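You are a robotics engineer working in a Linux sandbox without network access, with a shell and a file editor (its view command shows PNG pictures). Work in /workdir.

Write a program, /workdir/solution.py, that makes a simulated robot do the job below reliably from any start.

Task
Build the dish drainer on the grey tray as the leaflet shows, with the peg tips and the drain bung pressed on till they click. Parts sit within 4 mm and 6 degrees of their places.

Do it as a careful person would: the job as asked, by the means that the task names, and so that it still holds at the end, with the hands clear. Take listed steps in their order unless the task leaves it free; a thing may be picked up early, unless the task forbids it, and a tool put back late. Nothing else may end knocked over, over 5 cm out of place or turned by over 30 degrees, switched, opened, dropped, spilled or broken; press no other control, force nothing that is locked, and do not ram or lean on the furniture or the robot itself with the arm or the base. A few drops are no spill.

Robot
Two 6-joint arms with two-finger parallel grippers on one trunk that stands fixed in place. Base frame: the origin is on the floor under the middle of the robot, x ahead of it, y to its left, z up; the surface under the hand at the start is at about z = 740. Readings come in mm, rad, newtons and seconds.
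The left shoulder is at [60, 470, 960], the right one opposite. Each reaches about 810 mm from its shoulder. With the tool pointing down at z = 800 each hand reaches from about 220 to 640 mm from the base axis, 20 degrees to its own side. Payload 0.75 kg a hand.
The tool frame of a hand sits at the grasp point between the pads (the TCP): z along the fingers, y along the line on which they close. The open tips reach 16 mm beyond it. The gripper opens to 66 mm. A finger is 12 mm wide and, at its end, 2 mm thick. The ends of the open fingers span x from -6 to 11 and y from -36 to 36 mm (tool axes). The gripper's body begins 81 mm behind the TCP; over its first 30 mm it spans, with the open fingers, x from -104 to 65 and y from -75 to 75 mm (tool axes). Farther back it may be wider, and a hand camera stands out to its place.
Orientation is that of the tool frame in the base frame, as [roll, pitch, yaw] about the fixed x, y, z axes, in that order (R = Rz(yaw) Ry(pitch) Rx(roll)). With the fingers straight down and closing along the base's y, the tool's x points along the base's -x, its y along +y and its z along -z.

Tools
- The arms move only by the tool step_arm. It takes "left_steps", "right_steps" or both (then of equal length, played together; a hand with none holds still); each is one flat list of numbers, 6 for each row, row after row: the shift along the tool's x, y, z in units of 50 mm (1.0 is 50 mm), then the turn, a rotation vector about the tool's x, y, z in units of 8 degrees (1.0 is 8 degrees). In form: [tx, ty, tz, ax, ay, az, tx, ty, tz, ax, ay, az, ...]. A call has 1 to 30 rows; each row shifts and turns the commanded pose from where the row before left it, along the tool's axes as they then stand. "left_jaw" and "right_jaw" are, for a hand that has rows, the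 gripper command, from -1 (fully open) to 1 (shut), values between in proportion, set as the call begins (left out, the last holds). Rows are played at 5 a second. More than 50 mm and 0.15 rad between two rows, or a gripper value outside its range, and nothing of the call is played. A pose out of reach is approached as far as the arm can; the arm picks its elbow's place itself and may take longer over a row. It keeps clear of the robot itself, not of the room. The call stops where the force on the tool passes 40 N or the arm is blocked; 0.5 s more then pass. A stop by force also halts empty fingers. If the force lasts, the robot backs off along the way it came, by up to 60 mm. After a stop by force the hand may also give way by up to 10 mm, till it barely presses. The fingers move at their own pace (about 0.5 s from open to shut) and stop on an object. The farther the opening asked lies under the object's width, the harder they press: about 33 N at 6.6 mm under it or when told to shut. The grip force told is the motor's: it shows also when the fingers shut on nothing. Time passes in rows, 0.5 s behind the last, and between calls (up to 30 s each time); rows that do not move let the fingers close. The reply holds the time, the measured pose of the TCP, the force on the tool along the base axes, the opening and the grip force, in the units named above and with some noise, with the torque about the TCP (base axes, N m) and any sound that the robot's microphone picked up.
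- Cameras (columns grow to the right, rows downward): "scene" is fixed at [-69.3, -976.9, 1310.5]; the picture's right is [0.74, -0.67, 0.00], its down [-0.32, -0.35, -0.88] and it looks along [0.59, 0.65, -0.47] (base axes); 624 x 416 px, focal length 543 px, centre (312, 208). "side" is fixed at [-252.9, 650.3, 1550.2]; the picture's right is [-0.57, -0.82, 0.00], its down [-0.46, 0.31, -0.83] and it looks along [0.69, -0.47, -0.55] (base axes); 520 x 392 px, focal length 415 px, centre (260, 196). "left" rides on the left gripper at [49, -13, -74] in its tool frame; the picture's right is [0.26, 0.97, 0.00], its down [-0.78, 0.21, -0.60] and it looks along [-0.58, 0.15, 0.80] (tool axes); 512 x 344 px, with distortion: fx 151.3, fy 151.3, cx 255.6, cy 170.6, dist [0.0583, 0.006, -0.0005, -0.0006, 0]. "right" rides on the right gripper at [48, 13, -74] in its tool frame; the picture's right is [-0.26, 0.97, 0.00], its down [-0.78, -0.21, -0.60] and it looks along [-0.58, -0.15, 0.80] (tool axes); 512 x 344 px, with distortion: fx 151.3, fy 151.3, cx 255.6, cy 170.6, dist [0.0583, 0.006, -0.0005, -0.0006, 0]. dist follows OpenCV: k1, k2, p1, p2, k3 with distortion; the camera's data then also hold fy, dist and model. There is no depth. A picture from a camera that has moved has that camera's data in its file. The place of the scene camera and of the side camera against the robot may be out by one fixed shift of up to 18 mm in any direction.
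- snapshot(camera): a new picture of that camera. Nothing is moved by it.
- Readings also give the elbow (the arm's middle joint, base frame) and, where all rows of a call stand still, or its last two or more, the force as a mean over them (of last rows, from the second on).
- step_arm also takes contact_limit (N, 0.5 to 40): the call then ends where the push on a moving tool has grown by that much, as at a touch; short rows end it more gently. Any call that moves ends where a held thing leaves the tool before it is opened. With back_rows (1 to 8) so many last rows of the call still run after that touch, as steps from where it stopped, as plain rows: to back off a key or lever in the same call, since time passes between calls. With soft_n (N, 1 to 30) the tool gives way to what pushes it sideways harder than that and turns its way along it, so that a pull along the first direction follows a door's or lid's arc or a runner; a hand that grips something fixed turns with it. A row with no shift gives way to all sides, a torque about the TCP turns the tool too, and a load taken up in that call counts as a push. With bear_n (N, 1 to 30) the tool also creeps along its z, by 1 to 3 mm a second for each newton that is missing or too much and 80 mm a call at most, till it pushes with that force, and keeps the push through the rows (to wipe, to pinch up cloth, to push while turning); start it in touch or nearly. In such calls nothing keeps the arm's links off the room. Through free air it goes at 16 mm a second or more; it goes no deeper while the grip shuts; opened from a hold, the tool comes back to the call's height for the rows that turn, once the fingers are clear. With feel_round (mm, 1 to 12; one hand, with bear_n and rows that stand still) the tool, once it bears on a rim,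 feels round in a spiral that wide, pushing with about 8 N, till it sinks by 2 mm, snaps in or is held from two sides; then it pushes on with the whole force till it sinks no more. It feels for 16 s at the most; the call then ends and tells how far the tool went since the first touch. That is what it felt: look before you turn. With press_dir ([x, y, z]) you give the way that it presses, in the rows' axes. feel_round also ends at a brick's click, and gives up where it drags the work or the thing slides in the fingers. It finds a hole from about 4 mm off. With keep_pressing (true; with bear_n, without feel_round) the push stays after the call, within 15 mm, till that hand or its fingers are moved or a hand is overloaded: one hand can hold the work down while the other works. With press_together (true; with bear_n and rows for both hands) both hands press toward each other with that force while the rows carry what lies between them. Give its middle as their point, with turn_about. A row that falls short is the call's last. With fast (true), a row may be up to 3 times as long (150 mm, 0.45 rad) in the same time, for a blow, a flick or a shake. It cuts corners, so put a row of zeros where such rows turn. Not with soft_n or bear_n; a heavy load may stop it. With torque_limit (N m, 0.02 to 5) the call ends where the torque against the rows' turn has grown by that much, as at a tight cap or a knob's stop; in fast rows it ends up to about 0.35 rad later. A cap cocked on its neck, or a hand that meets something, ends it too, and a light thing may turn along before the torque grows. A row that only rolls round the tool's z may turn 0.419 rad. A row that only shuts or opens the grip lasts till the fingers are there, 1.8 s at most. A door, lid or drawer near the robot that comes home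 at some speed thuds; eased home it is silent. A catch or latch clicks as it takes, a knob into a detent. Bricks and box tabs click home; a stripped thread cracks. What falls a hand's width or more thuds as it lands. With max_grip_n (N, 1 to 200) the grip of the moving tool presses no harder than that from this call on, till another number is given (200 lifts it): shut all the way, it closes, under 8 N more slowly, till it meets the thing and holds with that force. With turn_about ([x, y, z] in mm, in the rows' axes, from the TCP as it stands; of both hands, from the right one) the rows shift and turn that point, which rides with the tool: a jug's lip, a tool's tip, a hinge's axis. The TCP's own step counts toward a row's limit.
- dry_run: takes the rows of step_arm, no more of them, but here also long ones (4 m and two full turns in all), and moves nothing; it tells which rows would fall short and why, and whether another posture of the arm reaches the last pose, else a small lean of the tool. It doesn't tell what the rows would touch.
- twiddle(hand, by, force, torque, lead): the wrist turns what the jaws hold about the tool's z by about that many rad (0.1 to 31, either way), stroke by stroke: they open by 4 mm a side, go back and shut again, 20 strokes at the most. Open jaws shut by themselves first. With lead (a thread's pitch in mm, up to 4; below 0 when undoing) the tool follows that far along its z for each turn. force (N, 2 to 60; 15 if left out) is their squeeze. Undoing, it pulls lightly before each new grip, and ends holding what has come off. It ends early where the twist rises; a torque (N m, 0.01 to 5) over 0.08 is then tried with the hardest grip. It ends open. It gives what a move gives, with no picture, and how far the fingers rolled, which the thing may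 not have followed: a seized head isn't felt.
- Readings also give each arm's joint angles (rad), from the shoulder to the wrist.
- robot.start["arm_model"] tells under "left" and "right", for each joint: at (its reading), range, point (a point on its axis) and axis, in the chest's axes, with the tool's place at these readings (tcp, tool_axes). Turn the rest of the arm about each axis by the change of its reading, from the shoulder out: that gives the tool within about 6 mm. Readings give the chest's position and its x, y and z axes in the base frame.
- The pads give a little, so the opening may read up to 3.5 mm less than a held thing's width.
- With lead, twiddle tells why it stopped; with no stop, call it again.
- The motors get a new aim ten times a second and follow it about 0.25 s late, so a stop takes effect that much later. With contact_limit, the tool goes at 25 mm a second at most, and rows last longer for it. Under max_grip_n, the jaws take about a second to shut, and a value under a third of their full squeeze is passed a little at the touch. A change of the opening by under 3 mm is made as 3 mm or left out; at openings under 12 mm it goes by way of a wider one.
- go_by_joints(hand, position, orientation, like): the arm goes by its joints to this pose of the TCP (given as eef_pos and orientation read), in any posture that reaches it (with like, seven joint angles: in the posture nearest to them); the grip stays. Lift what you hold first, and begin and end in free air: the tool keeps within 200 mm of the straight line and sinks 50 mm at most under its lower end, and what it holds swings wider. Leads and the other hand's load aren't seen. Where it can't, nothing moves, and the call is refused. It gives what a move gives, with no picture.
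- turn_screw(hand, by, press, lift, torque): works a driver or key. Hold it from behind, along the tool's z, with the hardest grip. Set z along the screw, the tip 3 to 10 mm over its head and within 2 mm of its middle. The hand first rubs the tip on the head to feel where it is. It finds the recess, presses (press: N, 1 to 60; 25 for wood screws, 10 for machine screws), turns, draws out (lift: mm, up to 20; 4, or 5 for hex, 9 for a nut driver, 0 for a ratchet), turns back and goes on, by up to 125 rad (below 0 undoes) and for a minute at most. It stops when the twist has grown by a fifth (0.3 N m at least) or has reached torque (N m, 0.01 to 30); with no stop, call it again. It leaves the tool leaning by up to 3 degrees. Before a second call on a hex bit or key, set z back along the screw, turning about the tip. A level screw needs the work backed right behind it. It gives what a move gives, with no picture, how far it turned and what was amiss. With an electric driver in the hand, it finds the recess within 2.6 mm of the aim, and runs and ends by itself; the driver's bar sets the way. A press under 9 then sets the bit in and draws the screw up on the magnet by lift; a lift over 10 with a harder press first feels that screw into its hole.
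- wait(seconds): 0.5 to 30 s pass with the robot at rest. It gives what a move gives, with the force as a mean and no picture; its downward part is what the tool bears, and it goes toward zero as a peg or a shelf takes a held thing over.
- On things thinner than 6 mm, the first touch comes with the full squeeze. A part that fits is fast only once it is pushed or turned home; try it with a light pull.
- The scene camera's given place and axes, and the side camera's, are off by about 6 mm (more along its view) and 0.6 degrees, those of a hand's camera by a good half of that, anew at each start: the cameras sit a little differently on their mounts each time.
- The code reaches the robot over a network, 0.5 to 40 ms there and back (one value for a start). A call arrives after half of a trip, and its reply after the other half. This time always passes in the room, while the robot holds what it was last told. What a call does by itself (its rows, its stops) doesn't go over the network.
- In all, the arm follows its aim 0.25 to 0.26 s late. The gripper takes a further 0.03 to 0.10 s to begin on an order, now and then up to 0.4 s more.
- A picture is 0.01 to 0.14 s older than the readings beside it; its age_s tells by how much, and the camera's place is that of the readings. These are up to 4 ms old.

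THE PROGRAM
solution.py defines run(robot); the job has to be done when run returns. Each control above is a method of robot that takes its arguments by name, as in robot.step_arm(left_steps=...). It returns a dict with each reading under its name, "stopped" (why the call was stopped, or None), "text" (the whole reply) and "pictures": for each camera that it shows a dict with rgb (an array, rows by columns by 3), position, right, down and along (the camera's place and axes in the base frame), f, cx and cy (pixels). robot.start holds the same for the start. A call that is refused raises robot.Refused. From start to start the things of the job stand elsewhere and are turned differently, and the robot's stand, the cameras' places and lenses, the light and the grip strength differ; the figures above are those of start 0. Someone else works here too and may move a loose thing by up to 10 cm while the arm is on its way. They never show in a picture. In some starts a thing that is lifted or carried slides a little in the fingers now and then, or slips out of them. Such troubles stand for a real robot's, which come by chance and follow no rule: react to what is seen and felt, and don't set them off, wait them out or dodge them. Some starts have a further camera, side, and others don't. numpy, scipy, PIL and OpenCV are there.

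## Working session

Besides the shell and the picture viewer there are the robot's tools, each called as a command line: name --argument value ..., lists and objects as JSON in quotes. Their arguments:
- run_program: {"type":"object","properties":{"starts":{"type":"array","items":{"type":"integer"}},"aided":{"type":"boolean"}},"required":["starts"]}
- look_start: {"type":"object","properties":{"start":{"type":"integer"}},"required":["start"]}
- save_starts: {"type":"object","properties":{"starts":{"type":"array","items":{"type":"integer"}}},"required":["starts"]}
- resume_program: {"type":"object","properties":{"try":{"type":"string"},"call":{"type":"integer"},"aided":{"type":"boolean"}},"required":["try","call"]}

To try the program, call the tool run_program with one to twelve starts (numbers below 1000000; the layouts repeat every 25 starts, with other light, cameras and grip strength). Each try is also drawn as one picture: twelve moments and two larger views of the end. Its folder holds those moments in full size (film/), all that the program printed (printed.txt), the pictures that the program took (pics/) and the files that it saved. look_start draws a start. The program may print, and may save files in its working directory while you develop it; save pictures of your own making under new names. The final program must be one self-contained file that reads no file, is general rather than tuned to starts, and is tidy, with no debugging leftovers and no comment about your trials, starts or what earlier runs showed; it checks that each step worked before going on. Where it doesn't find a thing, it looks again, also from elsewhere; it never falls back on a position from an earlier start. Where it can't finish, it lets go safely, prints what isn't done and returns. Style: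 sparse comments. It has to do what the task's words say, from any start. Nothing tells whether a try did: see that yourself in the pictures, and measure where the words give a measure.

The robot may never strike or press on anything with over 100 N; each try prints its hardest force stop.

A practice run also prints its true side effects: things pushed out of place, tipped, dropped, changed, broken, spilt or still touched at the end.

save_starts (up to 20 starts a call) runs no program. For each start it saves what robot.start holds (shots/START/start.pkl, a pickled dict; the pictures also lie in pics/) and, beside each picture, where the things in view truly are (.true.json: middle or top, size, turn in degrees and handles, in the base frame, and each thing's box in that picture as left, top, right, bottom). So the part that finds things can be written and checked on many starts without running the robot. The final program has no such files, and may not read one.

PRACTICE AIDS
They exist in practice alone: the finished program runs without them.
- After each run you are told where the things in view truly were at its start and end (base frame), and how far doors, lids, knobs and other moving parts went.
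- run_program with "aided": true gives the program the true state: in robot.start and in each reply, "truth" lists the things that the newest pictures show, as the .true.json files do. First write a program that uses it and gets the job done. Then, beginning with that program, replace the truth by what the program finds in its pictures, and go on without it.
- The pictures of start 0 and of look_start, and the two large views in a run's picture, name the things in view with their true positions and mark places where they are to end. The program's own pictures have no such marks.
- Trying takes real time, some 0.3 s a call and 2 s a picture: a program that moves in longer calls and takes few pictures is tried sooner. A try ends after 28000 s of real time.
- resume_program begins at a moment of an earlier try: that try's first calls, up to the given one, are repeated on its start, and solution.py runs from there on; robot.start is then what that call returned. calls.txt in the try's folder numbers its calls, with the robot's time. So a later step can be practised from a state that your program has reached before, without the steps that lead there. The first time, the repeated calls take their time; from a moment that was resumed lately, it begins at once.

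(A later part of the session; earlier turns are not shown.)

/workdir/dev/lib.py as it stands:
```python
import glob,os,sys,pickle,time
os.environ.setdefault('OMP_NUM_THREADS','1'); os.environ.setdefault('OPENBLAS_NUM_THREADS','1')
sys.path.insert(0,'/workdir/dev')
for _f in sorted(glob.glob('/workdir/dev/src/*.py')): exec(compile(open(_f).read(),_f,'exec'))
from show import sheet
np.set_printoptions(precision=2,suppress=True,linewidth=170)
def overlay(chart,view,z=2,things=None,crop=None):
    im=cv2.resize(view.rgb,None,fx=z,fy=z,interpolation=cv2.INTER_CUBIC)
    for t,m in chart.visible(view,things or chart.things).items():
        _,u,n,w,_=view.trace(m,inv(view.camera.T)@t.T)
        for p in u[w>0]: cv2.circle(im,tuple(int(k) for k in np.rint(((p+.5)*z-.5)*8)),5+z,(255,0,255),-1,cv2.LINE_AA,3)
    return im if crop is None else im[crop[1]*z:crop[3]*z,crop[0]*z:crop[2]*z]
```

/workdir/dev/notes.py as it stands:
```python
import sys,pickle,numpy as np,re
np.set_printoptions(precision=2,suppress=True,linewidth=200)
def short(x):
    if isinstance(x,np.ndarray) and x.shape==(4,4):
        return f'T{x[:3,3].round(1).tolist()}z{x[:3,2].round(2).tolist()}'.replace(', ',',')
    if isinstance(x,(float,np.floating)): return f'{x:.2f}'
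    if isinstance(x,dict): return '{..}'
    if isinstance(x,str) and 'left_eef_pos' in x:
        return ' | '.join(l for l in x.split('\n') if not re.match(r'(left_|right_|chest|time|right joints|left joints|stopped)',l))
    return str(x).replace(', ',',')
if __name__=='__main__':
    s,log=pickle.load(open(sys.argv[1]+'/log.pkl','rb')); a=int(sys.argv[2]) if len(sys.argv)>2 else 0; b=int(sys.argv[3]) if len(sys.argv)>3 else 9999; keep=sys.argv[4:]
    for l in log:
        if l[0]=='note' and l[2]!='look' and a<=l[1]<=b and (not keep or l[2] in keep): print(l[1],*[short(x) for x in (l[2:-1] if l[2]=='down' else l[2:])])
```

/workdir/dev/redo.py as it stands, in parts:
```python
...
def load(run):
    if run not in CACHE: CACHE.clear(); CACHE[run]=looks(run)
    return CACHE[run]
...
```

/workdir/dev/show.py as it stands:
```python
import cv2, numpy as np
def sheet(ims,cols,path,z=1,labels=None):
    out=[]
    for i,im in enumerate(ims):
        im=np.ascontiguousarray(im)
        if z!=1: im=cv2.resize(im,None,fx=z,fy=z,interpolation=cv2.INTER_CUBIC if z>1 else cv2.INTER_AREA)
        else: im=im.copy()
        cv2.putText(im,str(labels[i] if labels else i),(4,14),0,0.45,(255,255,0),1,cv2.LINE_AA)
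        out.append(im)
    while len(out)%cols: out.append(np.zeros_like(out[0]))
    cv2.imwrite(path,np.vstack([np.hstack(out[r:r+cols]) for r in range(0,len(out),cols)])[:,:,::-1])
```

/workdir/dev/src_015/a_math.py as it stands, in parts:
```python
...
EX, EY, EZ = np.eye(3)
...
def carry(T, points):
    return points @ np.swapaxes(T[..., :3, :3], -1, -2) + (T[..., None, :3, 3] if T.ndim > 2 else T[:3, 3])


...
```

```bash
cd /workdir; cat dev/src/h_world.py dev/src/d_links.py dev/src/g_solid.py; cat dev/exp/e3.py dev/exp/log.py
```

```text
DOWN = pose(turn=EY * np.pi)
HOOP_SLOTS = [pose((0, y, 4)) for y in range(-85, 86, 34)]
PEG_SLOTS = [pose((-126, y, 4)) for y in (-65, 0, 65)]
LOOSE = {'cup': 1, 'strainer': 1, 'peg rail': 1, 'hoop rail': 2, 'tip': 3, 'bung': 1}
SEARCH_LOW, SEARCH_HIGH = np.array([-360, -860]), np.array([190, 230])


def hand_pose(place, yaw=0, lean=0, toward=0):
    """The tool pointing down, turned by yaw and then leaning its tip toward a bearing; in degrees."""
    axis = np.array([np.sin(toward * DEG), -np.cos(toward * DEG), 0])
    return pose(place, axis * lean * DEG) @ pose(turn=EZ * yaw * DEG) @ DOWN


def middle(thing):
    return carry(thing.T, thing.shape.middle)


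def spine(kind):
    """Points well inside a thing."""
    return SHAPES[kind].middle + np.linspace(-70, 70, 5)[:, None] * EX * ('rail' in kind) + EZ * 43 * (kind == 'hoop')


def inside(T, points, low, high):
    """How far inside a rectangle of a level frame the points lie."""
    local = (points[..., :2] - T[:2, 3]) @ T[:2, :2]
    return np.minimum(local - low, high - local).min(-1)


class World(Chart):
    """The map of the robot, the bench and the parts."""

    def __init__(self, robot):
        super().__init__()
        self.robot, self.arms, self.handled, self.clicks = robot, [], set(), 0
        self.left, self.right = self.arms = [Arm(self, hand) for hand in ('left', 'right')]
        self.mat = self.holder = self.tray = None

    def picture(self, camera):
        return self.robot.snapshot(camera=camera)['pictures'][camera]

    def call(self, tool, **arguments):
        reply = getattr(self.robot, tool)(**arguments)
        self.clicks += 'snap' in reply['text']
        for arm in self.arms:
            arm.read(reply)
        return reply

    def other(self, arm):
        return self.left if arm is self.right else self.right

    def parts(self, kind):
        return [thing for thing in self.things if thing.kind == kind]

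    def family(self, things):
        """The things and all that rests on them."""
        carried = [t for t in self.things if t.parent in things and t not in things and not t.lost]
        return self.family(list(things) + carried) if carried else list(things)

    def known(self, without=()):
        """The loose things whose places are known."""
        found = self.family([self.mat] + [arm.held for arm in self.arms if arm.held])
        return [t for t in found[1:] if t not in without]

    def on_mat(self, points):
        return inside(self.mat.T, points, (D.mat_x0, D.mat_y0), (D.mat_x1, D.mat_y1))

    def over_tray(self, points):
        return inside(self.tray.T, points, (-D.rim_x, -D.rim_y), (D.rim_x, D.rim_y)) > 0

    def find_bench(self):
        picture = self.picture('scene')
        view = View(picture, SimpleNamespace(T=camera_pose(picture)))
        T = Mosaic([view], (100, -950), (850, 550), 5).seek('bench', *RESTS['bench'][0], MAT_Z, 1)[0][1]
        self.mat = Thing(self, 'mat', None, T, [15, 15, 1, 0.0005, 0.0005, 0.015])
        self.holder = Thing(self, 'holder', self.mat, pose(), [0.7, 0.7, 0.1, 0.0005, 0.0005, 0.003])
        for kind, slots in (('hoop', HOOP_SLOTS), ('peg', PEG_SLOTS)):
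            for T in slots:
                Thing(self, kind, self.holder, T, [0.5, 0.5, 0.2, 0.01, 0.01, 0.005])

    def freeze(self, view):
        """A view to seek things in: what the known things explain is left out."""
        shown = self.visible(view, [self.mat] + self.known())
        return view.frozen(self.mat, np.vstack([view.trace(marks, inv(view.camera.T) @ t.T)[1] for t, marks in shown.items()]))

    def calibrate(self, arm, views, things):
        """Learns an arm's errors from pictures it has taken, and returns those that agree with the map, frozen."""
        now, agreed = arm.reading, []
        for view in views:
            arm.turn_to(view.reading)
            if self.register(view, things):
                agreed.append(view)
        frozen = []
        for view in agreed:
            arm.turn_to(view.reading)
            self.fit(view, things, spreads=(1.5, 1, 1), keep=False)
            frozen.append(self.freeze(view))
        arm.turn_to(now)
        return frozen

    def find_mount(self, arm, views):
        """Places the hand camera by the fingers, which stay sharp in the mean of its pictures."""
        view = copy.copy(views[0])
        view.rgb = sum(v.rgb / len(views) for v in views)
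        return self.register(view, arm.fingers, good=1, least=0.55, tries=4)

    def best_views(self, thing, views, T, count):
        """The views that show most of a thing at that pose, and how much of it each would show."""
        shown = [2 * view.trace(thing.shape.marks[::2], inv(view.camera.T) @ T)[3].sum() for view in views]
        return {views[i]: shown[i] for i in np.argsort(shown)[::-1][:count] if shown[i] > 4}

    def judge(self, thing, views, T, tilt=0, parent=None):
        """Fits a thing near a guessed pose, and tells how well it matches."""
        sigma = [2.5, 2.5, 0.3, 0.001, 0.001, 0.03] + np.array([7, 7, 22, 1, 1, 0.3]) * tilt
        back = inv((parent or self.mat).T)
        thing.attach(parent or self.mat, back @ T, sigma, carry(back @ T, thing.shape.middle))
        results, views = [], self.best_views(thing, views, T, 4)
        for view in views:
            moved = self.search(view, [thing], 700) if tilt and not results else None
            self.fit(view, [thing], moved, (3, 2, 1.5, 1))
            results.append(copy.copy(thing))
        dark = np.mean([view.darkness(thing) for view in views]) if thing.kind == 'bung' and views else 1
        return quality(results) * min(sum(result.shown for result in results) / (0.5 * sum(views.values()) + 1e-6), 1) * (0.4 + 0.6 * dark)

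    def guesses(self, kind, mosaic, others):
        """Poses in which the mosaic may show a thing of that kind, the likeliest first, with a doubt for each."""
        if kind not in mosaic.guesses:
            mosaic.guesses[kind] = [
                [(score, 0.08 * (number > 0) + 0.04 * (height > 0), self.top_outward(kind, T))
                 for score, T in mosaic.seek(kind, rest, span, self.mat.T[2, 3] + height, 10, allowed) if score > 0]
                for number, (rest, span) in enumerate(RESTS[kind]) for height, allowed in self.floors(kind, mosaic.grid)]
        ranked = []
        for peaks in mosaic.guesses[kind]:
            free = [peak for peak in peaks if others.distance(carry(peak[2], spine(kind))).min() > 2]
            ranked += [(0.03 * rank + doubt * (1 + ('rail' in kind)) - score, doubt, T) for rank, (score, doubt, T) in enumerate(free)]
        return [entry[1:] for entry in sorted(ranked, key=lambda entry: entry[0])]

    def floors(self, kind, grid):
        """The heights at which things can lie, and where."""
        on_table = (inside(self.mat.T, grid, (-305, -1200), (600, 1200)) > 0) & (kind not in ('tray', 'holder'))
        floors = [(0, self.on_mat(grid) > -15), (TABLE_Z - MAT_Z, on_table & (self.on_mat(grid) < 25))]
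        if kind in self.handled:
            on_tray = self.over_tray(grid)
            floors += [(5, on_tray), (22, inside(self.holder.T, grid, (D.ho_x0, -D.ho_y), (D.ho_x1, D.ho_y)) > 0), (27, on_tray)]
        return [(height, allowed) for height, allowed in floors if allowed.any()]

    def top_outward(self, kind, T):
        """A rail on its side is taken to have rolled off the mat."""
        flipped = 'rail' in kind and np.diff(self.on_mat(carry(T, np.outer([-20, 40], EZ))))[0] > 1
        return T @ spin(EX * np.pi, SHAPES[kind].middle) if flipped and T[2, 2] < 0.5 else T

    def postures(self, thing, views, T):
        """Out of all the ways a round thing can lean, the likeliest at the place of pose T, with a doubt for each."""
        point, views = carry(T, thing.shape.middle), self.best_views(thing, views, T, 3)
        shifts = np.mgrid[-6:7, -6:7, :1].reshape(3, -1).T * (1.2 + thing.shape.size / 30)
        found = []
        for (height, _), (rest, doubt) in itertools.product(self.floors(thing.kind, point[None]), LEANS[thing.kind]) if views else ():
            T = pose((*point[:2], self.mat.T[2, 3] + height)) @ rest
            votes, shown = map(sum, zip(*(view.votes(thing.kind, T, shifts, 1.6) for view in views)))
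            found.append((votes.max() / (shown + 3) - doubt / 2, doubt, pose(shifts[votes.argmax()]) @ T))
        chosen = []
        for _, doubt, T in sorted(found, key=lambda entry: -entry[0]):
            if len(chosen) < 7 and all(T[:3, 2] @ other[:3, 2] < 0.95 or norm(T[:3, 3] - other[:3, 3]) > 7 for _, other in chosen):
                chosen.append((doubt, T))
        return chosen

    def find(self, thing, mosaic, enough=0.8):
        """Seeks a lost thing in all the ways it can lie, and leaves it where it matches best; returns how well."""
        others, results = Solid(self.known(self.family([thing])) + [placed('room', self.mat.T)]), []

        def weigh(doubt, T, tilt=0, parent=None):
            by_leaflet = thing.kind in SNAPPING and carry(inv(self.mat.T), T[:3, 3])[0] > 85
            score = self.judge(thing, mosaic.views, T, tilt, parent) - doubt - 0.2 * by_leaflet
            free = parent or others.distance(carry(thing.T, spine(thing.kind))).min() > 0
            results.append((score * bool(free), thing.T, self.save()))

        def best():
            return max(results, key=lambda result: result[0])

        weigh(0, thing.T, 0.01, None if thing.parent is self.mat else thing.parent)
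        for i, guess in enumerate(self.guesses(thing.kind, mosaic, others)[:10]):
            if i < 3 or best()[0] < 0.9:
                weigh(*guess)
        places = []
        for _, T, _ in sorted(results, key=lambda result: -result[0]) if thing.kind not in ('tray', 'holder') else ():
            if len(places) < 3 and all(norm(carry(T, thing.shape.middle) - carry(other, thing.shape.middle)) > 15 for other in places):
                places.append(T)
                if best()[0] < 0.95:
                    weigh(0.04 + 0.06 * (thing.kind not in ROUND) + 0.06 * (T[2, 2] < 0.8), T, 0.2)
        for T in places:
            for doubt, leaning in self.postures(thing, mosaic.views, T) if thing.kind in ROUND and best()[0] < enough else ():
                weigh(doubt, leaning, 0.08)
            enough = min(enough, 0.8)
        self.restore(best()[2])
        thing.loosen([1, 1, 0, 0, 0, 0.01])
        return best()[0]
JOINTS = [0, 1, 3, 4, 5, 6]


def about(axis, angle):
    """Stacked turns about the y axis (1) or the z axis (2)."""
    T = np.zeros(np.shape(angle) + (4, 4)) + np.eye(4)
    i, j = (axis + 1) % 3, (axis + 2) % 3
    T[..., i, i] = T[..., j, j] = np.cos(angle)
    T[..., j, i] = np.sin(angle)
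    T[..., i, j] = -T[..., j, i]
    return T


def read_pose(reply, hand):
    return pose(reply[hand + '_eef_pos'], Rotation.from_euler('xyz', reply[hand + '_orientation']).as_rotvec())


class Links:
    """An arm's geometry. Its joints turn about z, y, y, z, y and z."""

    def __init__(self, start, hand):
        model = start['arm_model'][hand]
        at, axes, limits, points = (np.array(model[key])[JOINTS] for key in ('at', 'axis', 'range', 'point'))
        shoulder, elbow, wrist = points[[1, 2, 4]]
        self.signs = np.sign([axes[0, 2], 1, 1, axes[3] @ (wrist - elbow), 1, axes[5] @ (model['tcp'] - wrist)])
        low, high = np.sort(limits * self.signs[:, None]).T
        self.low, self.high = np.maximum(low, [-9, -9, -9, -1.9, 0.2, -9]), np.minimum(high, [9, 9, 2.7, 1.9, 9, 9])
        self.shoulder = shoulder + np.round(start['chest position'], -1)
        self.upper = (elbow - shoulder) @ (about(2, at[0] * self.signs[0]) @ about(1, at[1]))[:3, :3] * [1, 0, 1]
        self.fore, self.palm = norm(wrist - elbow), norm(model['tcp'] - wrist)
        self.steps = pose([self.shoulder, 0 * EZ, self.upper, EZ * self.fore, 0 * EZ, 0 * EZ])

    def chain(self, q):
        """The frames of the six joints and of the tool."""
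        frames = [np.eye(4)]
        for i, axis in enumerate((2, 1, 1, 2, 1, 2)):
            frames.append(frames[-1] @ self.steps[i] @ about(axis, q[..., i]))
        return np.stack(frames[1:] + [frames[-1] @ pose(EZ * self.palm)], -3)

    def tool(self, q):
        return self.chain(q)[..., 6, :, :]

    def twists(self, q):
        frames = self.chain(q)
        return screw(frames[range(6), :3, (2, 1, 1, 2, 1, 2)], frames[:6, :3, 3])

    def jacobian(self, q):
        """Speed of the TCP and spin of the tool for each joint."""
        result = self.twists(q)
        result[:3] += np.cross(result[3:].T, self.tool(q)[:3, 3]).T
        return result

    def solve(self, T):
        """Joint angles for tool poses, with the elbow up; the elbow is straight where the arm falls short."""
        way = T[..., :3, 3] - T[..., :3, 2] * self.palm - self.shoulder
        length, kink = norm(self.upper), np.arctan2(self.upper[0], self.upper[2])
        bend = np.arccos(np.clip((dot(way, way) - length ** 2 - self.fore ** 2) / (2 * length * self.fore), -1, 1))
        waist = np.arctan2(way[..., 1], way[..., 0])
        lift = np.arctan2(norm(way[..., :2]), way[..., 2]) - kink
        lift = lift - np.arctan2(self.fore * np.sin(bend), length + self.fore * np.cos(bend))
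        R = about(1, -lift - bend - kink) @ about(2, -waist) @ T
        return np.stack([waist, lift, bend + kink, np.arctan2(R[..., 1, 2], R[..., 0, 2]),
                         np.arccos(np.clip(R[..., 2, 2], -1, 1)), np.arctan2(R[..., 2, 1], -R[..., 2, 0])], -1)

    def refine(self, q, T):
        """Coarse joint readings, refined by the finer reading of the pose."""
        weight = np.array([10] * 3 + [1500] * 3)
        rows = np.vstack([self.jacobian(q) * weight[:, None], np.eye(6) * 400])
        return q + np.linalg.lstsq(rows, np.r_[np.r_[offset(self.tool(q), T)] * weight, np.zeros(6)], rcond=None)[0]

    def angles(self, reply, hand):
        return self.refine(np.array(reply[hand + '_joint angles'])[JOINTS] * self.signs, read_pose(reply, hand))

    def weight_torques(self, q):
        """Roughly what the links' weight does at each joint, in N m."""
        frames = self.chain(q)
        points, axes = frames[:, :3, 3], frames[range(6), :3, (2, 1, 1, 2, 1, 2)]
        middles = np.array([points[1] + points[2], points[2] + points[4], 1.2 * points[4] + 0.8 * points[6]]) / 2
        borne = (np.arange(6)[:, None] < [2, 4, 6]) * [0.8, 1.0, 1.0] * 9.81e-3
        return (borne * np.cross(middles - points[:6, None], axes[:, None])[..., 2]).sum(1)
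class Solid:
    """Some placed shapes as one body, for telling how far it is from others."""

    def __init__(self, things):
        rods, planes, probes = [np.zeros((0, 7))], [], [np.zeros((0, 4))]
        for thing in things:
            T, shape = thing.T, thing.shape
            rods.append(np.c_[carry(T, shape.rods[:, :3]), carry(T, shape.rods[:, 3:6]), shape.rods[:, 6]])
            planes += [hull @ inv(T) for hull in shape.hulls]
            probes.append(np.c_[carry(T, shape.probes[:, :3]), shape.probes[:, 3]])
        rods, self.probes = np.vstack(rods), np.vstack(probes).astype(np.float32)
        self.centres, self.radii = ((rods[:, :3] + rods[:, 3:6]) / 2).astype(np.float32), rods[:, 6].astype(np.float32)
        self.halves, self.axes = norm(rods[:, :3] - self.centres).astype(np.float32), unit(rods[:, :3] - self.centres).astype(np.float32)
        self.planes = np.vstack(planes + [[0, 0, 0, 999]]).astype(np.float32)
        self.firsts = np.cumsum([0] + [len(hull) for hull in planes])

    def distance(self, points):
        points = points.astype(np.float32)
        result = np.maximum.reduceat(self.planes[:, :3] @ points.T + self.planes[:, 3:], self.firsts).min(0)
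        if len(self.radii):
            along = points @ self.axes.T - dot(self.centres, self.axes)
            square = dot(points, points)[:, None] - 2 * points @ self.centres.T + dot(self.centres, self.centres) - along ** 2
            result = np.minimum(result, np.maximum(np.sqrt(np.abs(square)) - self.radii, np.abs(along) - self.halves).min(1))
        return result

    def gap(self, other, T):
        """The distance to another solid that is carried by T."""
        theirs, ours = carry(T, other.probes[:, :3]), self.probes
        ours = ours[((ours[:, :3] > theirs.min(0) - 30) & (ours[:, :3] < theirs.max(0) + 30)).all(1)]
        return min((self.distance(theirs) - other.probes[:, 3]).min(),
                   (other.distance(carry(inv(T), ours[:, :3])) - ours[:, 3]).min(initial=99))
class Stop(Exception): pass
def run(robot):
    tap=Tap(robot); w=Builder(tap); t0=time.time(); S=[]
    def trace(*a):
        tap.note(*map(plain,a))
        if a[0]=='setback': S.append(a[1])
        if a[0] in('setback','plan') and (len(S)>=7 or tap.n>1150 or time.time()-t0>2900): raise Stop
    w.trace=trace
    try: w.build(); w.finish()
    except Stop: print('stopped early')
    except Exception as e:
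        import traceback; tap.note('error',traceback.format_exc()); print('ERR',repr(e))
    tap.note('end',state(w)); tap.dump(); print('done',sum(s.part is not None for s in w.steps),'setbacks',len(S),'calls',tap.n,'cpu',round(time.process_time()),'wall',round(time.time()-t0))
import pickle, time
cv2.setNumThreads(1)
class Tap:
    """Wraps the robot and records all."""
    def __init__(s,robot): s.r=robot; s.start=robot.start; s.log=[]; s.n=s.pics=0; s.Refused=robot.Refused
    def __getattr__(s,name):
        def f(**k):
            s.n+=1
            try: r=getattr(s.r,name)(**k)
            except s.Refused as e: s.log.append(('refused',s.n,name,k,str(e))); raise
            c=dict(r); c.pop('truth',None)
            if c.get('pictures'):
                c['pictures']={n:{**p,'rgb':s.pics} for n,p in c['pictures'].items()}; s.pics+=1
            s.log.append(('call',s.n,name,k,c)); return r
        return f
    def note(s,*a): s.log.append(('note',s.n)+a)
    def dump(s): pickle.dump((s.start,s.log),open('log.pkl','wb'))
def state(w):
    return dict(things=[(t.kind,t.T,t.match,t.shown) for t in w.things],lost=[t.lost for t in w.things],cpu=time.process_time(),arms={a.hand:dict(T=a.T,q=a.q,bias=a.bias,camera=a.camera.T,aim=a.aim,width=a.width,held=None if a.held is None else w.things.index(a.held)) for a in w.arms})
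def plain(x):
    if isinstance(x,Arm): return x.hand
    if isinstance(x,SimpleNamespace): return {k:plain(v) for k,v in vars(x).items()}
    return x
_look=Mover.look
def look(s,arm,*u):
    v=_look(s,arm,*u); s.robot.note('look',arm.hand,state(s),[s.things.index(t) for t in u]); return v
Mover.look=look
_find=World.find
def find(s,t,m,*a):
    q=_find(s,t,m,*a); s.robot.note('find',t.kind,s.things.index(t),q,t.T,len(m.views)); return q
World.find=find
Builder.trace=lambda s,*a: s.robot.note(*map(plain,a))
```

```bash
cd /workdir; cat dev/n.sh; for r in 146 138; do echo == $r; W=200 dev/n.sh runs/015_start$r 0 2000 plan setback | cut -c1-230 | tail -40; done
```

```text
#!/bin/bash
python /workdir/dev/notes.py "$@" | sed 's/np.float64//g; s/\([0-9]\.[0-9][0-9]\)[0-9]*/\1/g; s/  */ /g' | cut -c1-${W:-130}
== 146
63 plan hoop rail {..}
100 plan hoop rail {..}
131 plan peg rail {..}
177 plan hoop {..}
205 plan hoop {..}
244 plan hoop {..}
273 plan hoop {..}
296 plan hoop {..}
326 plan hoop {..}
338 setback the hoop is held badly
342 plan hoop {..}
348 setback no clear way
350 plan hoop {..}
357 setback no clear way
359 plan hoop {..}
366 setback no clear way
368 plan hoop {..}
375 setback no clear way
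377 plan hoop {..}
384 setback no clear way
386 plan hoop {..}
393 setback no clear way
== 138
404 plan hoop {..}
435 plan hoop {..}
450 plan hoop {..}
467 plan hoop {..}
486 plan hoop {..}
517 plan hoop {..}
539 plan hoop {..}
567 plan hoop {..}
589 plan hoop {..}
618 plan hoop {..}
633 plan hoop {..}
648 plan hoop {..}
665 plan hoop {..}
680 plan hoop {..}
695 plan hoop {..}
715 plan hoop {..}
733 plan hoop {..}
753 plan hoop {..}
772 plan hoop {..}
792 plan hoop {..}
812 plan hoop {..}
832 plan hoop {..}
850 plan hoop {..}
870 plan hoop {..}
888 plan hoop {..}
908 plan hoop {..}
927 plan hoop {..}
947 plan hoop {..}
964 plan hoop {..}
982 plan hoop {..}
999 plan hoop {..}
1019 plan hoop {..}
1037 plan hoop {..}
1055 plan hoop {..}
1073 plan hoop {..}
1091 plan hoop {..}
1110 plan hoop {..}
1128 plan hoop {..}
1146 plan hoop {..}
1167 plan hoop {..}
```

```bash
cd /workdir; cat dev/notes.py; cat > dev/pl.py <<'E'
import sys,pickle,numpy as np
from lib import *
np.set_printoptions(precision=1,suppress=True,linewidth=200)
run=sys.argv[1]; a,b=int(sys.argv[2]),int(sys.argv[3])
start,log=pickle.load(open(f'/workdir/runs/{run.replace("_","_start")}/log.pkl','rb'))
for e in log:
    if e[0]=='note' and a<=e[1]<=b:
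        if e[2]=='plan':
            p=e[4]; g=p['grip']
            s=f"{e[1]} plan {e[3]} cost {p['cost']:.1f} {p['arm']} pinch {carry(g['T'],EZ*g['depth'])} z {g['T'][:3,2].round(2)} x {g['T'][:3,0].round(2)}"
            if 'passing' in p:
                g=p['passing']['grip']; s+=f" -> {p['passing']['taker']} pinch {carry(g['T'],EZ*g['depth'])} z {g['T'][:3,2].round(2)} x {g['T'][:3,0].round(2)}"
            if 'stop' in p: s+=f" stop {p['stop'][:3,3]}"
            print(s)
        elif e[2]=='setback': print(e[1],'setback',e[3])
E
cd dev; python pl.py 015_138 0 700; python pl.py 015_146 170 400
```

```text
import sys,pickle,numpy as np,re
np.set_printoptions(precision=2,suppress=True,linewidth=200)
def short(x):
    if isinstance(x,np.ndarray) and x.shape==(4,4):
        return f'T{x[:3,3].round(1).tolist()}z{x[:3,2].round(2).tolist()}'.replace(', ',',')
    if isinstance(x,(float,np.floating)): return f'{x:.2f}'
    if isinstance(x,dict): return '{..}'
    if isinstance(x,str) and 'left_eef_pos' in x:
        return ' | '.join(l for l in x.split('\n') if not re.match(r'(left_|right_|chest|time|right joints|left joints|stopped)',l))
    return str(x).replace(', ',',')
if __name__=='__main__':
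    s,log=pickle.load(open(sys.argv[1]+'/log.pkl','rb')); a=int(sys.argv[2]) if len(sys.argv)>2 else 0; b=int(sys.argv[3]) if len(sys.argv)>3 else 9999; keep=sys.argv[4:]
    for l in log:
        if l[0]=='note' and l[2]!='look' and a<=l[1]<=b and (not keep or l[2] in keep): print(l[1],*[short(x) for x in (l[2:-1] if l[2]=='down' else l[2:])])
131 plan hoop rail cost 10.8 right pinch [30.  0. 11.] z [-0.3 -1.   0. ] x [-1.   0.3 -0. ] -> left pinch [ 0.  0. 11.] z [ 0.3 -1.   0. ] x [-1.  -0.3  0. ]
167 plan hoop rail cost 4.3 left pinch [ 0.1  1.8 10.8] z [ 0.2 -1.   0. ] x [-1.  -0.2  0. ] -> right pinch [30.  0. 11.] z [-0.3  0.  -1. ] x [-1.   0.   0.3]
184 plan hoop rail cost 1.0 right pinch [30.3  0.7  9.9] z [-0.2 -0.  -1. ] x [-1.  -0.   0.2]
206 plan hoop rail cost 0.2 right pinch [ 0.  0. 11.] z [ 0.  0. -1.] x [-1.  0. -0.]
236 plan peg rail cost 0.1 right pinch [ 0.  0. 12.] z [ 0.  0. -1.] x [-1.  0. -0.]
266 plan hoop cost 10.7 left pinch [-41.2   0.   81.2] z [ 0.2 -0.3 -0.9] x [-0.9  0.2 -0.3] -> right pinch [ 0.  0. 88.] z [ 1.   0.1 -0.2] x [-0.3  0.3 -0.9]
294 setback the grip missed the hoop
300 plan hoop cost 8.7 left pinch [-37.8  -0.6  83.8] z [ 0.3 -0.2 -0.9] x [-0.9  0.2 -0.4] -> right pinch [ 0.  0. 88.] z [ 1.   0.1 -0.2] x [-0.3  0.3 -0.9]
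322 plan hoop cost 5.2 right pinch [ 1.8  0.9 87.8] z [ 1.   0.1 -0.2] x [-0.3  0.3 -0.9]
350 plan hoop cost 12.0 left pinch [-41.2   0.   81.2] z [ 0.3  0.  -1. ] x [-1.   0.  -0.3] -> right pinch [ 0.  0. 88.] z [ 0.7  0.6 -0.3] x [-0.7  0.6 -0.3]
379 plan hoop cost 6.5 right pinch [ 0.2 -0.2 88.4] z [ 0.7  0.6 -0.3] x [-0.7  0.6 -0.4]
404 plan hoop cost 11.5 left pinch [-41.2   0.   81.2] z [ 0.3  0.  -1. ] x [-1.   0.  -0.3] -> right pinch [ 0.  0. 88.] z [ 0.7  0.6 -0.3] x [-0.7  0.6 -0.3]
435 plan hoop cost 15.0 right pinch [ 0.7  0.1 88.3] z [ 0.7  0.6 -0.3] x [-0.7  0.6 -0.3] -> left pinch [-41.2   0.   81.2] z [ 0.3  0.  -1. ] x [-1.   0.  -0.3]
450 plan hoop cost 9.9 left pinch [-41.4  -0.3  80.3] z [ 0.3  0.  -1. ] x [-1.  -0.  -0.3] -> right pinch [ 0.  0. 88.] z [ 0.7  0.6 -0.3] x [-0.7  0.6 -0.3]
467 plan hoop cost 6.2 right pinch [-0.2  0.1 88. ] z [ 0.7  0.6 -0.3] x [-0.7  0.6 -0.4]
486 plan hoop cost 10.6 left pinch [-41.2   0.   81.2] z [ 0.3  0.  -1. ] x [-1.   0.  -0.3] -> right pinch [ 0.  0. 88.] z [ 1.   0.1 -0.2] x [-0.3  0.3 -0.9]
517 plan hoop cost 5.6 right pinch [-0.7  0.3 87.6] z [ 1.   0.1 -0.2] x [-0.3  0.3 -0.9]
539 plan hoop cost 11.0 left pinch [-41.2   0.   81.2] z [ 0.3  0.  -1. ] x [-1.   0.  -0.3] -> right pinch [ 0.  0. 88.] z [ 1.   0.1 -0.2] x [-0.3  0.3 -0.9]
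567 plan hoop cost 5.9 right pinch [ 0.5  0.3 87.6] z [ 1.   0.1 -0.2] x [-0.3  0.3 -0.9]
589 plan hoop cost 12.6 left pinch [18.  0. 88.] z [-0.5  0.  -0.9] x [-0.9  0.   0.5] -> right pinch [-18.   0.  88.] z [ 0.5 -0.3 -0.8] x [-0.9 -0.2 -0.5]
618 plan hoop cost 15.3 right pinch [-16.3  -0.5  86. ] z [ 0.5 -0.3 -0.8] x [-0.9 -0.2 -0.5] -> left pinch [-18.   0.  88.] z [ 0.5 -0.3 -0.8] x [-0.9 -0.2 -0.5]
633 plan hoop cost 9.7 left pinch [-18.2   0.1  87.5] z [ 0.5 -0.3 -0.8] x [-0.9 -0.2 -0.5] -> right pinch [-18.   0.  88.] z [ 0.5 -0.3 -0.8] x [-0.9 -0.2 -0.5]
648 plan hoop cost 15.4 right pinch [-16.7   0.7  89.1] z [ 0.5 -0.3 -0.8] x [-0.9 -0.2 -0.4] -> left pinch [-18.   0.  88.] z [ 0.5 -0.3 -0.8] x [-0.9 -0.2 -0.5]
665 plan hoop cost 9.7 left pinch [-19.1   0.7  89.1] z [ 0.5 -0.3 -0.8] x [-0.9 -0.2 -0.5] -> right pinch [-18.   0.  88.] z [ 0.5 -0.3 -0.8] x [-0.9 -0.2 -0.5]
680 plan hoop cost 15.3 right pinch [-17.6   0.6  89.1] z [ 0.5 -0.3 -0.8] x [-0.9 -0.2 -0.5] -> left pinch [-18.   0.  88.] z [ 0.5 -0.3 -0.8] x [-0.9 -0.2 -0.5]
695 plan hoop cost 10.5 left pinch [-19.6  -0.2  87.3] z [ 0.5 -0.3 -0.8] x [-0.9 -0.2 -0.5] -> right pinch [-18.   0.  88.] z [ 0.5 -0.3 -0.8] x [-0.9 -0.2 -0.5]
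177 plan hoop cost 10.7 left pinch [-41.2   0.   81.2] z [ 0.2 -0.3 -0.9] x [-0.9  0.2 -0.3] -> right pinch [ 0.  0. 88.] z [ 1.   0.1 -0.2] x [-0.3  0.3 -0.9]
205 plan hoop cost 4.8 right pinch [ 0.1 -0.4 87.4] z [ 1.   0.1 -0.2] x [-0.2  0.3 -0.9]
244 plan hoop cost 13.3 left pinch [41.2  0.  81.2] z [-0.5 -0.3 -0.8] x [-0.8 -0.1  0.5] -> right pinch [18.  0. 88.] z [ 0.3  0.6 -0.7] x [-1.   0.2 -0.2]
273 plan hoop cost 4.0 right pinch [17.5 -0.5 87.2] z [ 0.3  0.6 -0.7] x [-1.   0.2 -0.2]
296 plan hoop cost 12.4 left pinch [41.2  0.  81.2] z [-0.5 -0.3 -0.8] x [-0.8 -0.1  0.5] -> right pinch [18.  0. 88.] z [ 0.3  0.6 -0.7] x [-1.   0.2 -0.2]
326 plan hoop cost 5.0 right pinch [16.7 -1.2 88.3] z [ 0.3  0.6 -0.7] x [-0.9  0.2 -0.3]
338 setback the hoop is held badly
342 plan hoop cost 23.2 right pinch [19.7  0.5 85.4] z [ 0.4  0.6 -0.7] x [-0.9  0.2 -0.3] -> left pinch [48.  0. 52.] z [-0.7  0.2 -0.7] x [-0.7  0.2  0.7]
348 setback no clear way
350 plan hoop cost 23.7 right pinch [17.8  0.1 85.4] z [ 0.3  0.6 -0.7] x [-0.9  0.2 -0.3] -> left pinch [48.  0. 52.] z [-0.7  0.2 -0.7] x [-0.7  0.2  0.7]
357 setback no clear way
359 plan hoop cost 24.9 right pinch [18.4 -0.1 85.7] z [ 0.3  0.6 -0.7] x [-0.9  0.2 -0.3] -> left pinch [48.  0. 52.] z [-0.7  0.2 -0.7] x [-0.7  0.2  0.7]
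366 setback no clear way
368 plan hoop cost 22.9 right pinch [18.3 -0.  85.6] z [ 0.3  0.6 -0.7] x [-0.9  0.2 -0.3] -> left pinch [48.  0. 52.] z [-0.7  0.2 -0.7] x [-0.7  0.2  0.7]
375 setback no clear way
377 plan hoop cost 22.8 right pinch [18.3 -0.  85.5] z [ 0.3  0.6 -0.7] x [-0.9  0.2 -0.3] -> left pinch [48.  0. 52.] z [-0.7  0.2 -0.7] x [-0.7  0.2  0.7]
384 setback no clear way
386 plan hoop cost 24.7 right pinch [18.3  0.  85.4] z [ 0.3  0.6 -0.7] x [-0.9  0.2 -0.3] -> left pinch [48.  0. 52.] z [-0.7  0.2 -0.7] x [-0.7  0.2  0.7]
393 setback no clear way
```

```bash
cd /workdir; cat dev/redo.py; cat dev/fake.py; cat dev/ov2.py
```

```text
"""world_at(run,n): the map as logged at the last look before call n (poses only); views_at: frozen views."""
from ov import *
CACHE={}
def load(run):
    if run not in CACHE: CACHE.clear(); CACHE[run]=looks(run)
    return CACHE[run]
def world_at(run,n):
    s,log,L=load(run)
    class R:
        start=s
        def snapshot(self,camera): return s
    w=Builder(R()); st=L[max(k for k in L if k<=n)][2]
    for a in w.arms:
        d=st['arms'][a.hand]; a.errors=np.r_[d['bias'],np.zeros(6)]
        a.read([l[4] for l in log if l[0]=='call' and l[1]<=n and 'left_width' in l[4]][-1]); a.camera.local=inv(d['T'])@d['camera']
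    for (k,T,m,sh),lost in list(zip(st['things'],st['lost']))[4:]:
        if k in('bench','mat'): t=w.mat=Thing(w,'mat',None,T,[0]*6)
        else: t=Thing(w,k,w.mat,inv(w.mat.T)@T,[1,1,1,.01,.01,.01]); t.lost=lost
    if not w.parts('holder'): Thing(w,'holder',w.mat,pose(),[0]*6)
    w.holder,w.tray=w.parts('holder')[0],w.parts('tray')[0]
    for a in w.arms:
        d=st['arms'][a.hand]
        if d['held'] is not None: t=a.held=w.things[d['held']]; t.attach(a,inv(d['T'])@t.T,[1,1,1,.01,.01,.01])
    w.missing=set(); w.log=log
    return w
def views_at(run,ns,w,freeze=False):
    L=load(run)[2]; out=[]
    for n in ns:
        pic,hand,st,_=L[n]; v=View(decode(pic),Fixture(w.mat,st['arms'][hand]['camera'])); v.size=np.array([512,344]); i=0 if hand=='left' else 2
        v.fingers=[SimpleNamespace(kind=k,T=T,margin=1.5,shape=SHAPES[k]) for k,T,_,_ in st['things'][i:i+2]]; out.append(w.freeze(v) if freeze else v)
    return out
def crop(w,v,t,r=40,size=200,dots=True):
    u=np.clip(v.project(carry(inv(v.camera.T),middle(t))).astype(int),r,v.size-r-1)
    return cv2.resize(overlay(w,v,3,[t] if dots else [w.mat],(u[0]-r,u[1]-r,u[0]+r,u[1]+r)),(size,size),interpolation=cv2.INTER_AREA)
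"""Logic test: perfect arms, no vision. python dev/fake.py starts..."""
import sys; sys.path.insert(0,'/workdir/dev')
from lib import *
import json
SAG*=0; FRICTION*=0; LOAD_FRICTION*=0; GIVE*=0.1
NAME={'drainer tray':'tray','cutlery cup':'cup','lift out strainer':'strainer','peg tip':'tip'}
class Refused(Exception): pass
class Fake:
    Refused=Refused
    def __init__(s,st):
        s.start=pickle.load(open(f'/workdir/shots/{st}/start.pkl','rb')); s.L={h:Links(s.start,h) for h in('left','right')}
        s.q={h:s.L[h].angles(s.start,h) for h in s.L}; s.w={h:66. for h in s.L}; s.expect={}; s.n=0; s.rows=0
    def snapshot(s,camera): return s.start
    def reply(s):
        r=dict(stopped=None,text=''); s.n+=1
        for h in s.L:
            T=s.L[h].tool(s.q[h]); r[h+'_eef_pos']=T[:3,3]; r[h+'_orientation']=Rotation.from_matrix(T[:3,:3]).as_euler('xyz')
            r[h+'_joint angles']=np.insert(s.q[h]*s.L[h].signs,2,0); r[h+'_width']=s.w[h]; r[h+'_ft_force']=[0,0,0]
        return r
    def go_by_joints(s,hand,position,orientation,like):
        s.q[hand]=np.array(like)[JOINTS]*s.L[hand].signs; return s.reply()
    def step_arm(s,**k):
        for h in s.L:
            if h+'_steps' in k:
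                T=s.L[h].tool(s.q[h]); rows=np.reshape(k[h+'_steps'],(-1,6)); s.rows+=len(rows)
                assert len(rows)<=30 and norm(rows[:,:3]).max()<=1 and norm(rows[:,3:]).max()*8*DEG<=.15
                for r in rows: T=T@pose(r[:3]*50,r[3:]*8*DEG)
                s.q[h]=s.L[h].solve(T)
                if h+'_jaw' in k: o=(1-k[h+'_jaw'])*33; s.w[h]=o if o>1 else s.expect[h]
        return s.reply()
def truth(st):
    T={}
    for f in glob.glob(f'/workdir/shots/{st}/pics/*.true.json'):
        d=json.load(open(f)); d=d if isinstance(d,list) else d.get('things',d)
        for t in d: T[(t['name'],tuple(np.round(t['centre'])))]=t
    return list(T.values())
FOUND=pickle.load(open('/workdir/dev/found.pkl','rb')) if os.path.exists('/workdir/dev/found.pkl') else {}
class B(Builder):
    def survey(w):
        T=truth(w.st); H=[t for t in T if t['name']=='plate hoop']
        w.mat=Thing(w,'mat',None,pose((*np.mean([t['centre'] for t in H],0)[:2],750),EZ*(H[0]['yaw']+90)*DEG),[1]*6); w.holder=Thing(w,'holder',w.mat,pose(),[1]*6)
        for kind,slots in (('hoop',HOOP_SLOTS),('peg',PEG_SLOTS)):
            for S in slots: Thing(w,kind,w.holder,S,[1]*6)
        add=lambda k,X: Thing(w,k,w.mat,inv(w.mat.T)@X,[1]*6)
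        if w.st%25 in FOUND:
            for k,X in FOUND[w.st%25]: add(k,X)
        else:
            for t in T:
                k=NAME.get(t['name'],t['name'])
                if k in LOOSE or k=='tray':
                    add(k,w.top_outward(k,pose(t['centre'],EZ*t['yaw']*DEG)@pose(turn=EX*t['tilt']*DEG)@pose(-SHAPES[k].middle)))
            for p in ((-230,100,0),(-200,20,0))[:3-len(w.parts('tip'))]: Thing(w,'tip',w.mat,pose(p),[1]*6)
            Thing(w,'bung',w.mat,pose((-235,-640,0)),[1]*6)
        w.tray=w.parts('tray')[0]
    def look(w,arm,*u):
        for t in w.things: t.match,t.shown=.8,50
    def freeze(w,v): pass
    def locate(w,t): t.lost=False; return True
    def close_on(w,arm,thing,grip,rel): w.robot.expect[arm.hand]=grip.width; super().close_on(arm,thing,grip,rel)
    def trace(w,*a):
        if a[0]=='push': w.clicks+=1
        if a[0]=='side': w.out.append(f'({a[1]:.1f}'+(f' e{a[2][1]} d{a[2][2]} s{a[3]:.1f})' if a[2:] else ')'))
        if a[0]=='plan':
            p=a[2]; g=p.grip; w.out.append(a[1][0]+('r' if 'rail' in a[1] else '')+':'+f"{p.arm.hand[0].upper()}{'>' if hasattr(p,'passing') else '_' if hasattr(p,'stop') else ''}{p.cost:.0f}")
        if a[0]=='setback':
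            w.out.append('['+a[1]+']')
            if sum(o[0]=='[' for o in w.out)>3: raise KeyError
if __name__=='__main__':
    for st in map(int,sys.argv[1:]):
        r=Fake(st); w=B(r); w.st=st; w.out=[]; t0=time.time()
        try: w.build(); w.finish()
        except KeyError: pass
        print(st,*w.out,'pending',len(w.review()),'calls',r.n,'rows',r.rows,f'{time.time()-t0:.0f}s',flush=True)
import sys; sys.path.insert(0,'/workdir/dev')
from ov import *
ims=[];lab=[]
for a in sys.argv[1:]:
    r,n=a.split(':'); s,log,L=looks(glob.glob('runs/'+r.replace('_','_start'))[0]); d=not n.endswith('r'); n=max(k for k in L if k<=int(n.rstrip('r')))
    ims.append(draw(*L[n][:3],z=2,crop=(0,0,512,230) if os.environ.get("F") else (70,0,440,210),dots=d)); lab.append(a)
sheet(ims,2,'dev/v/a.png',labels=lab)
```

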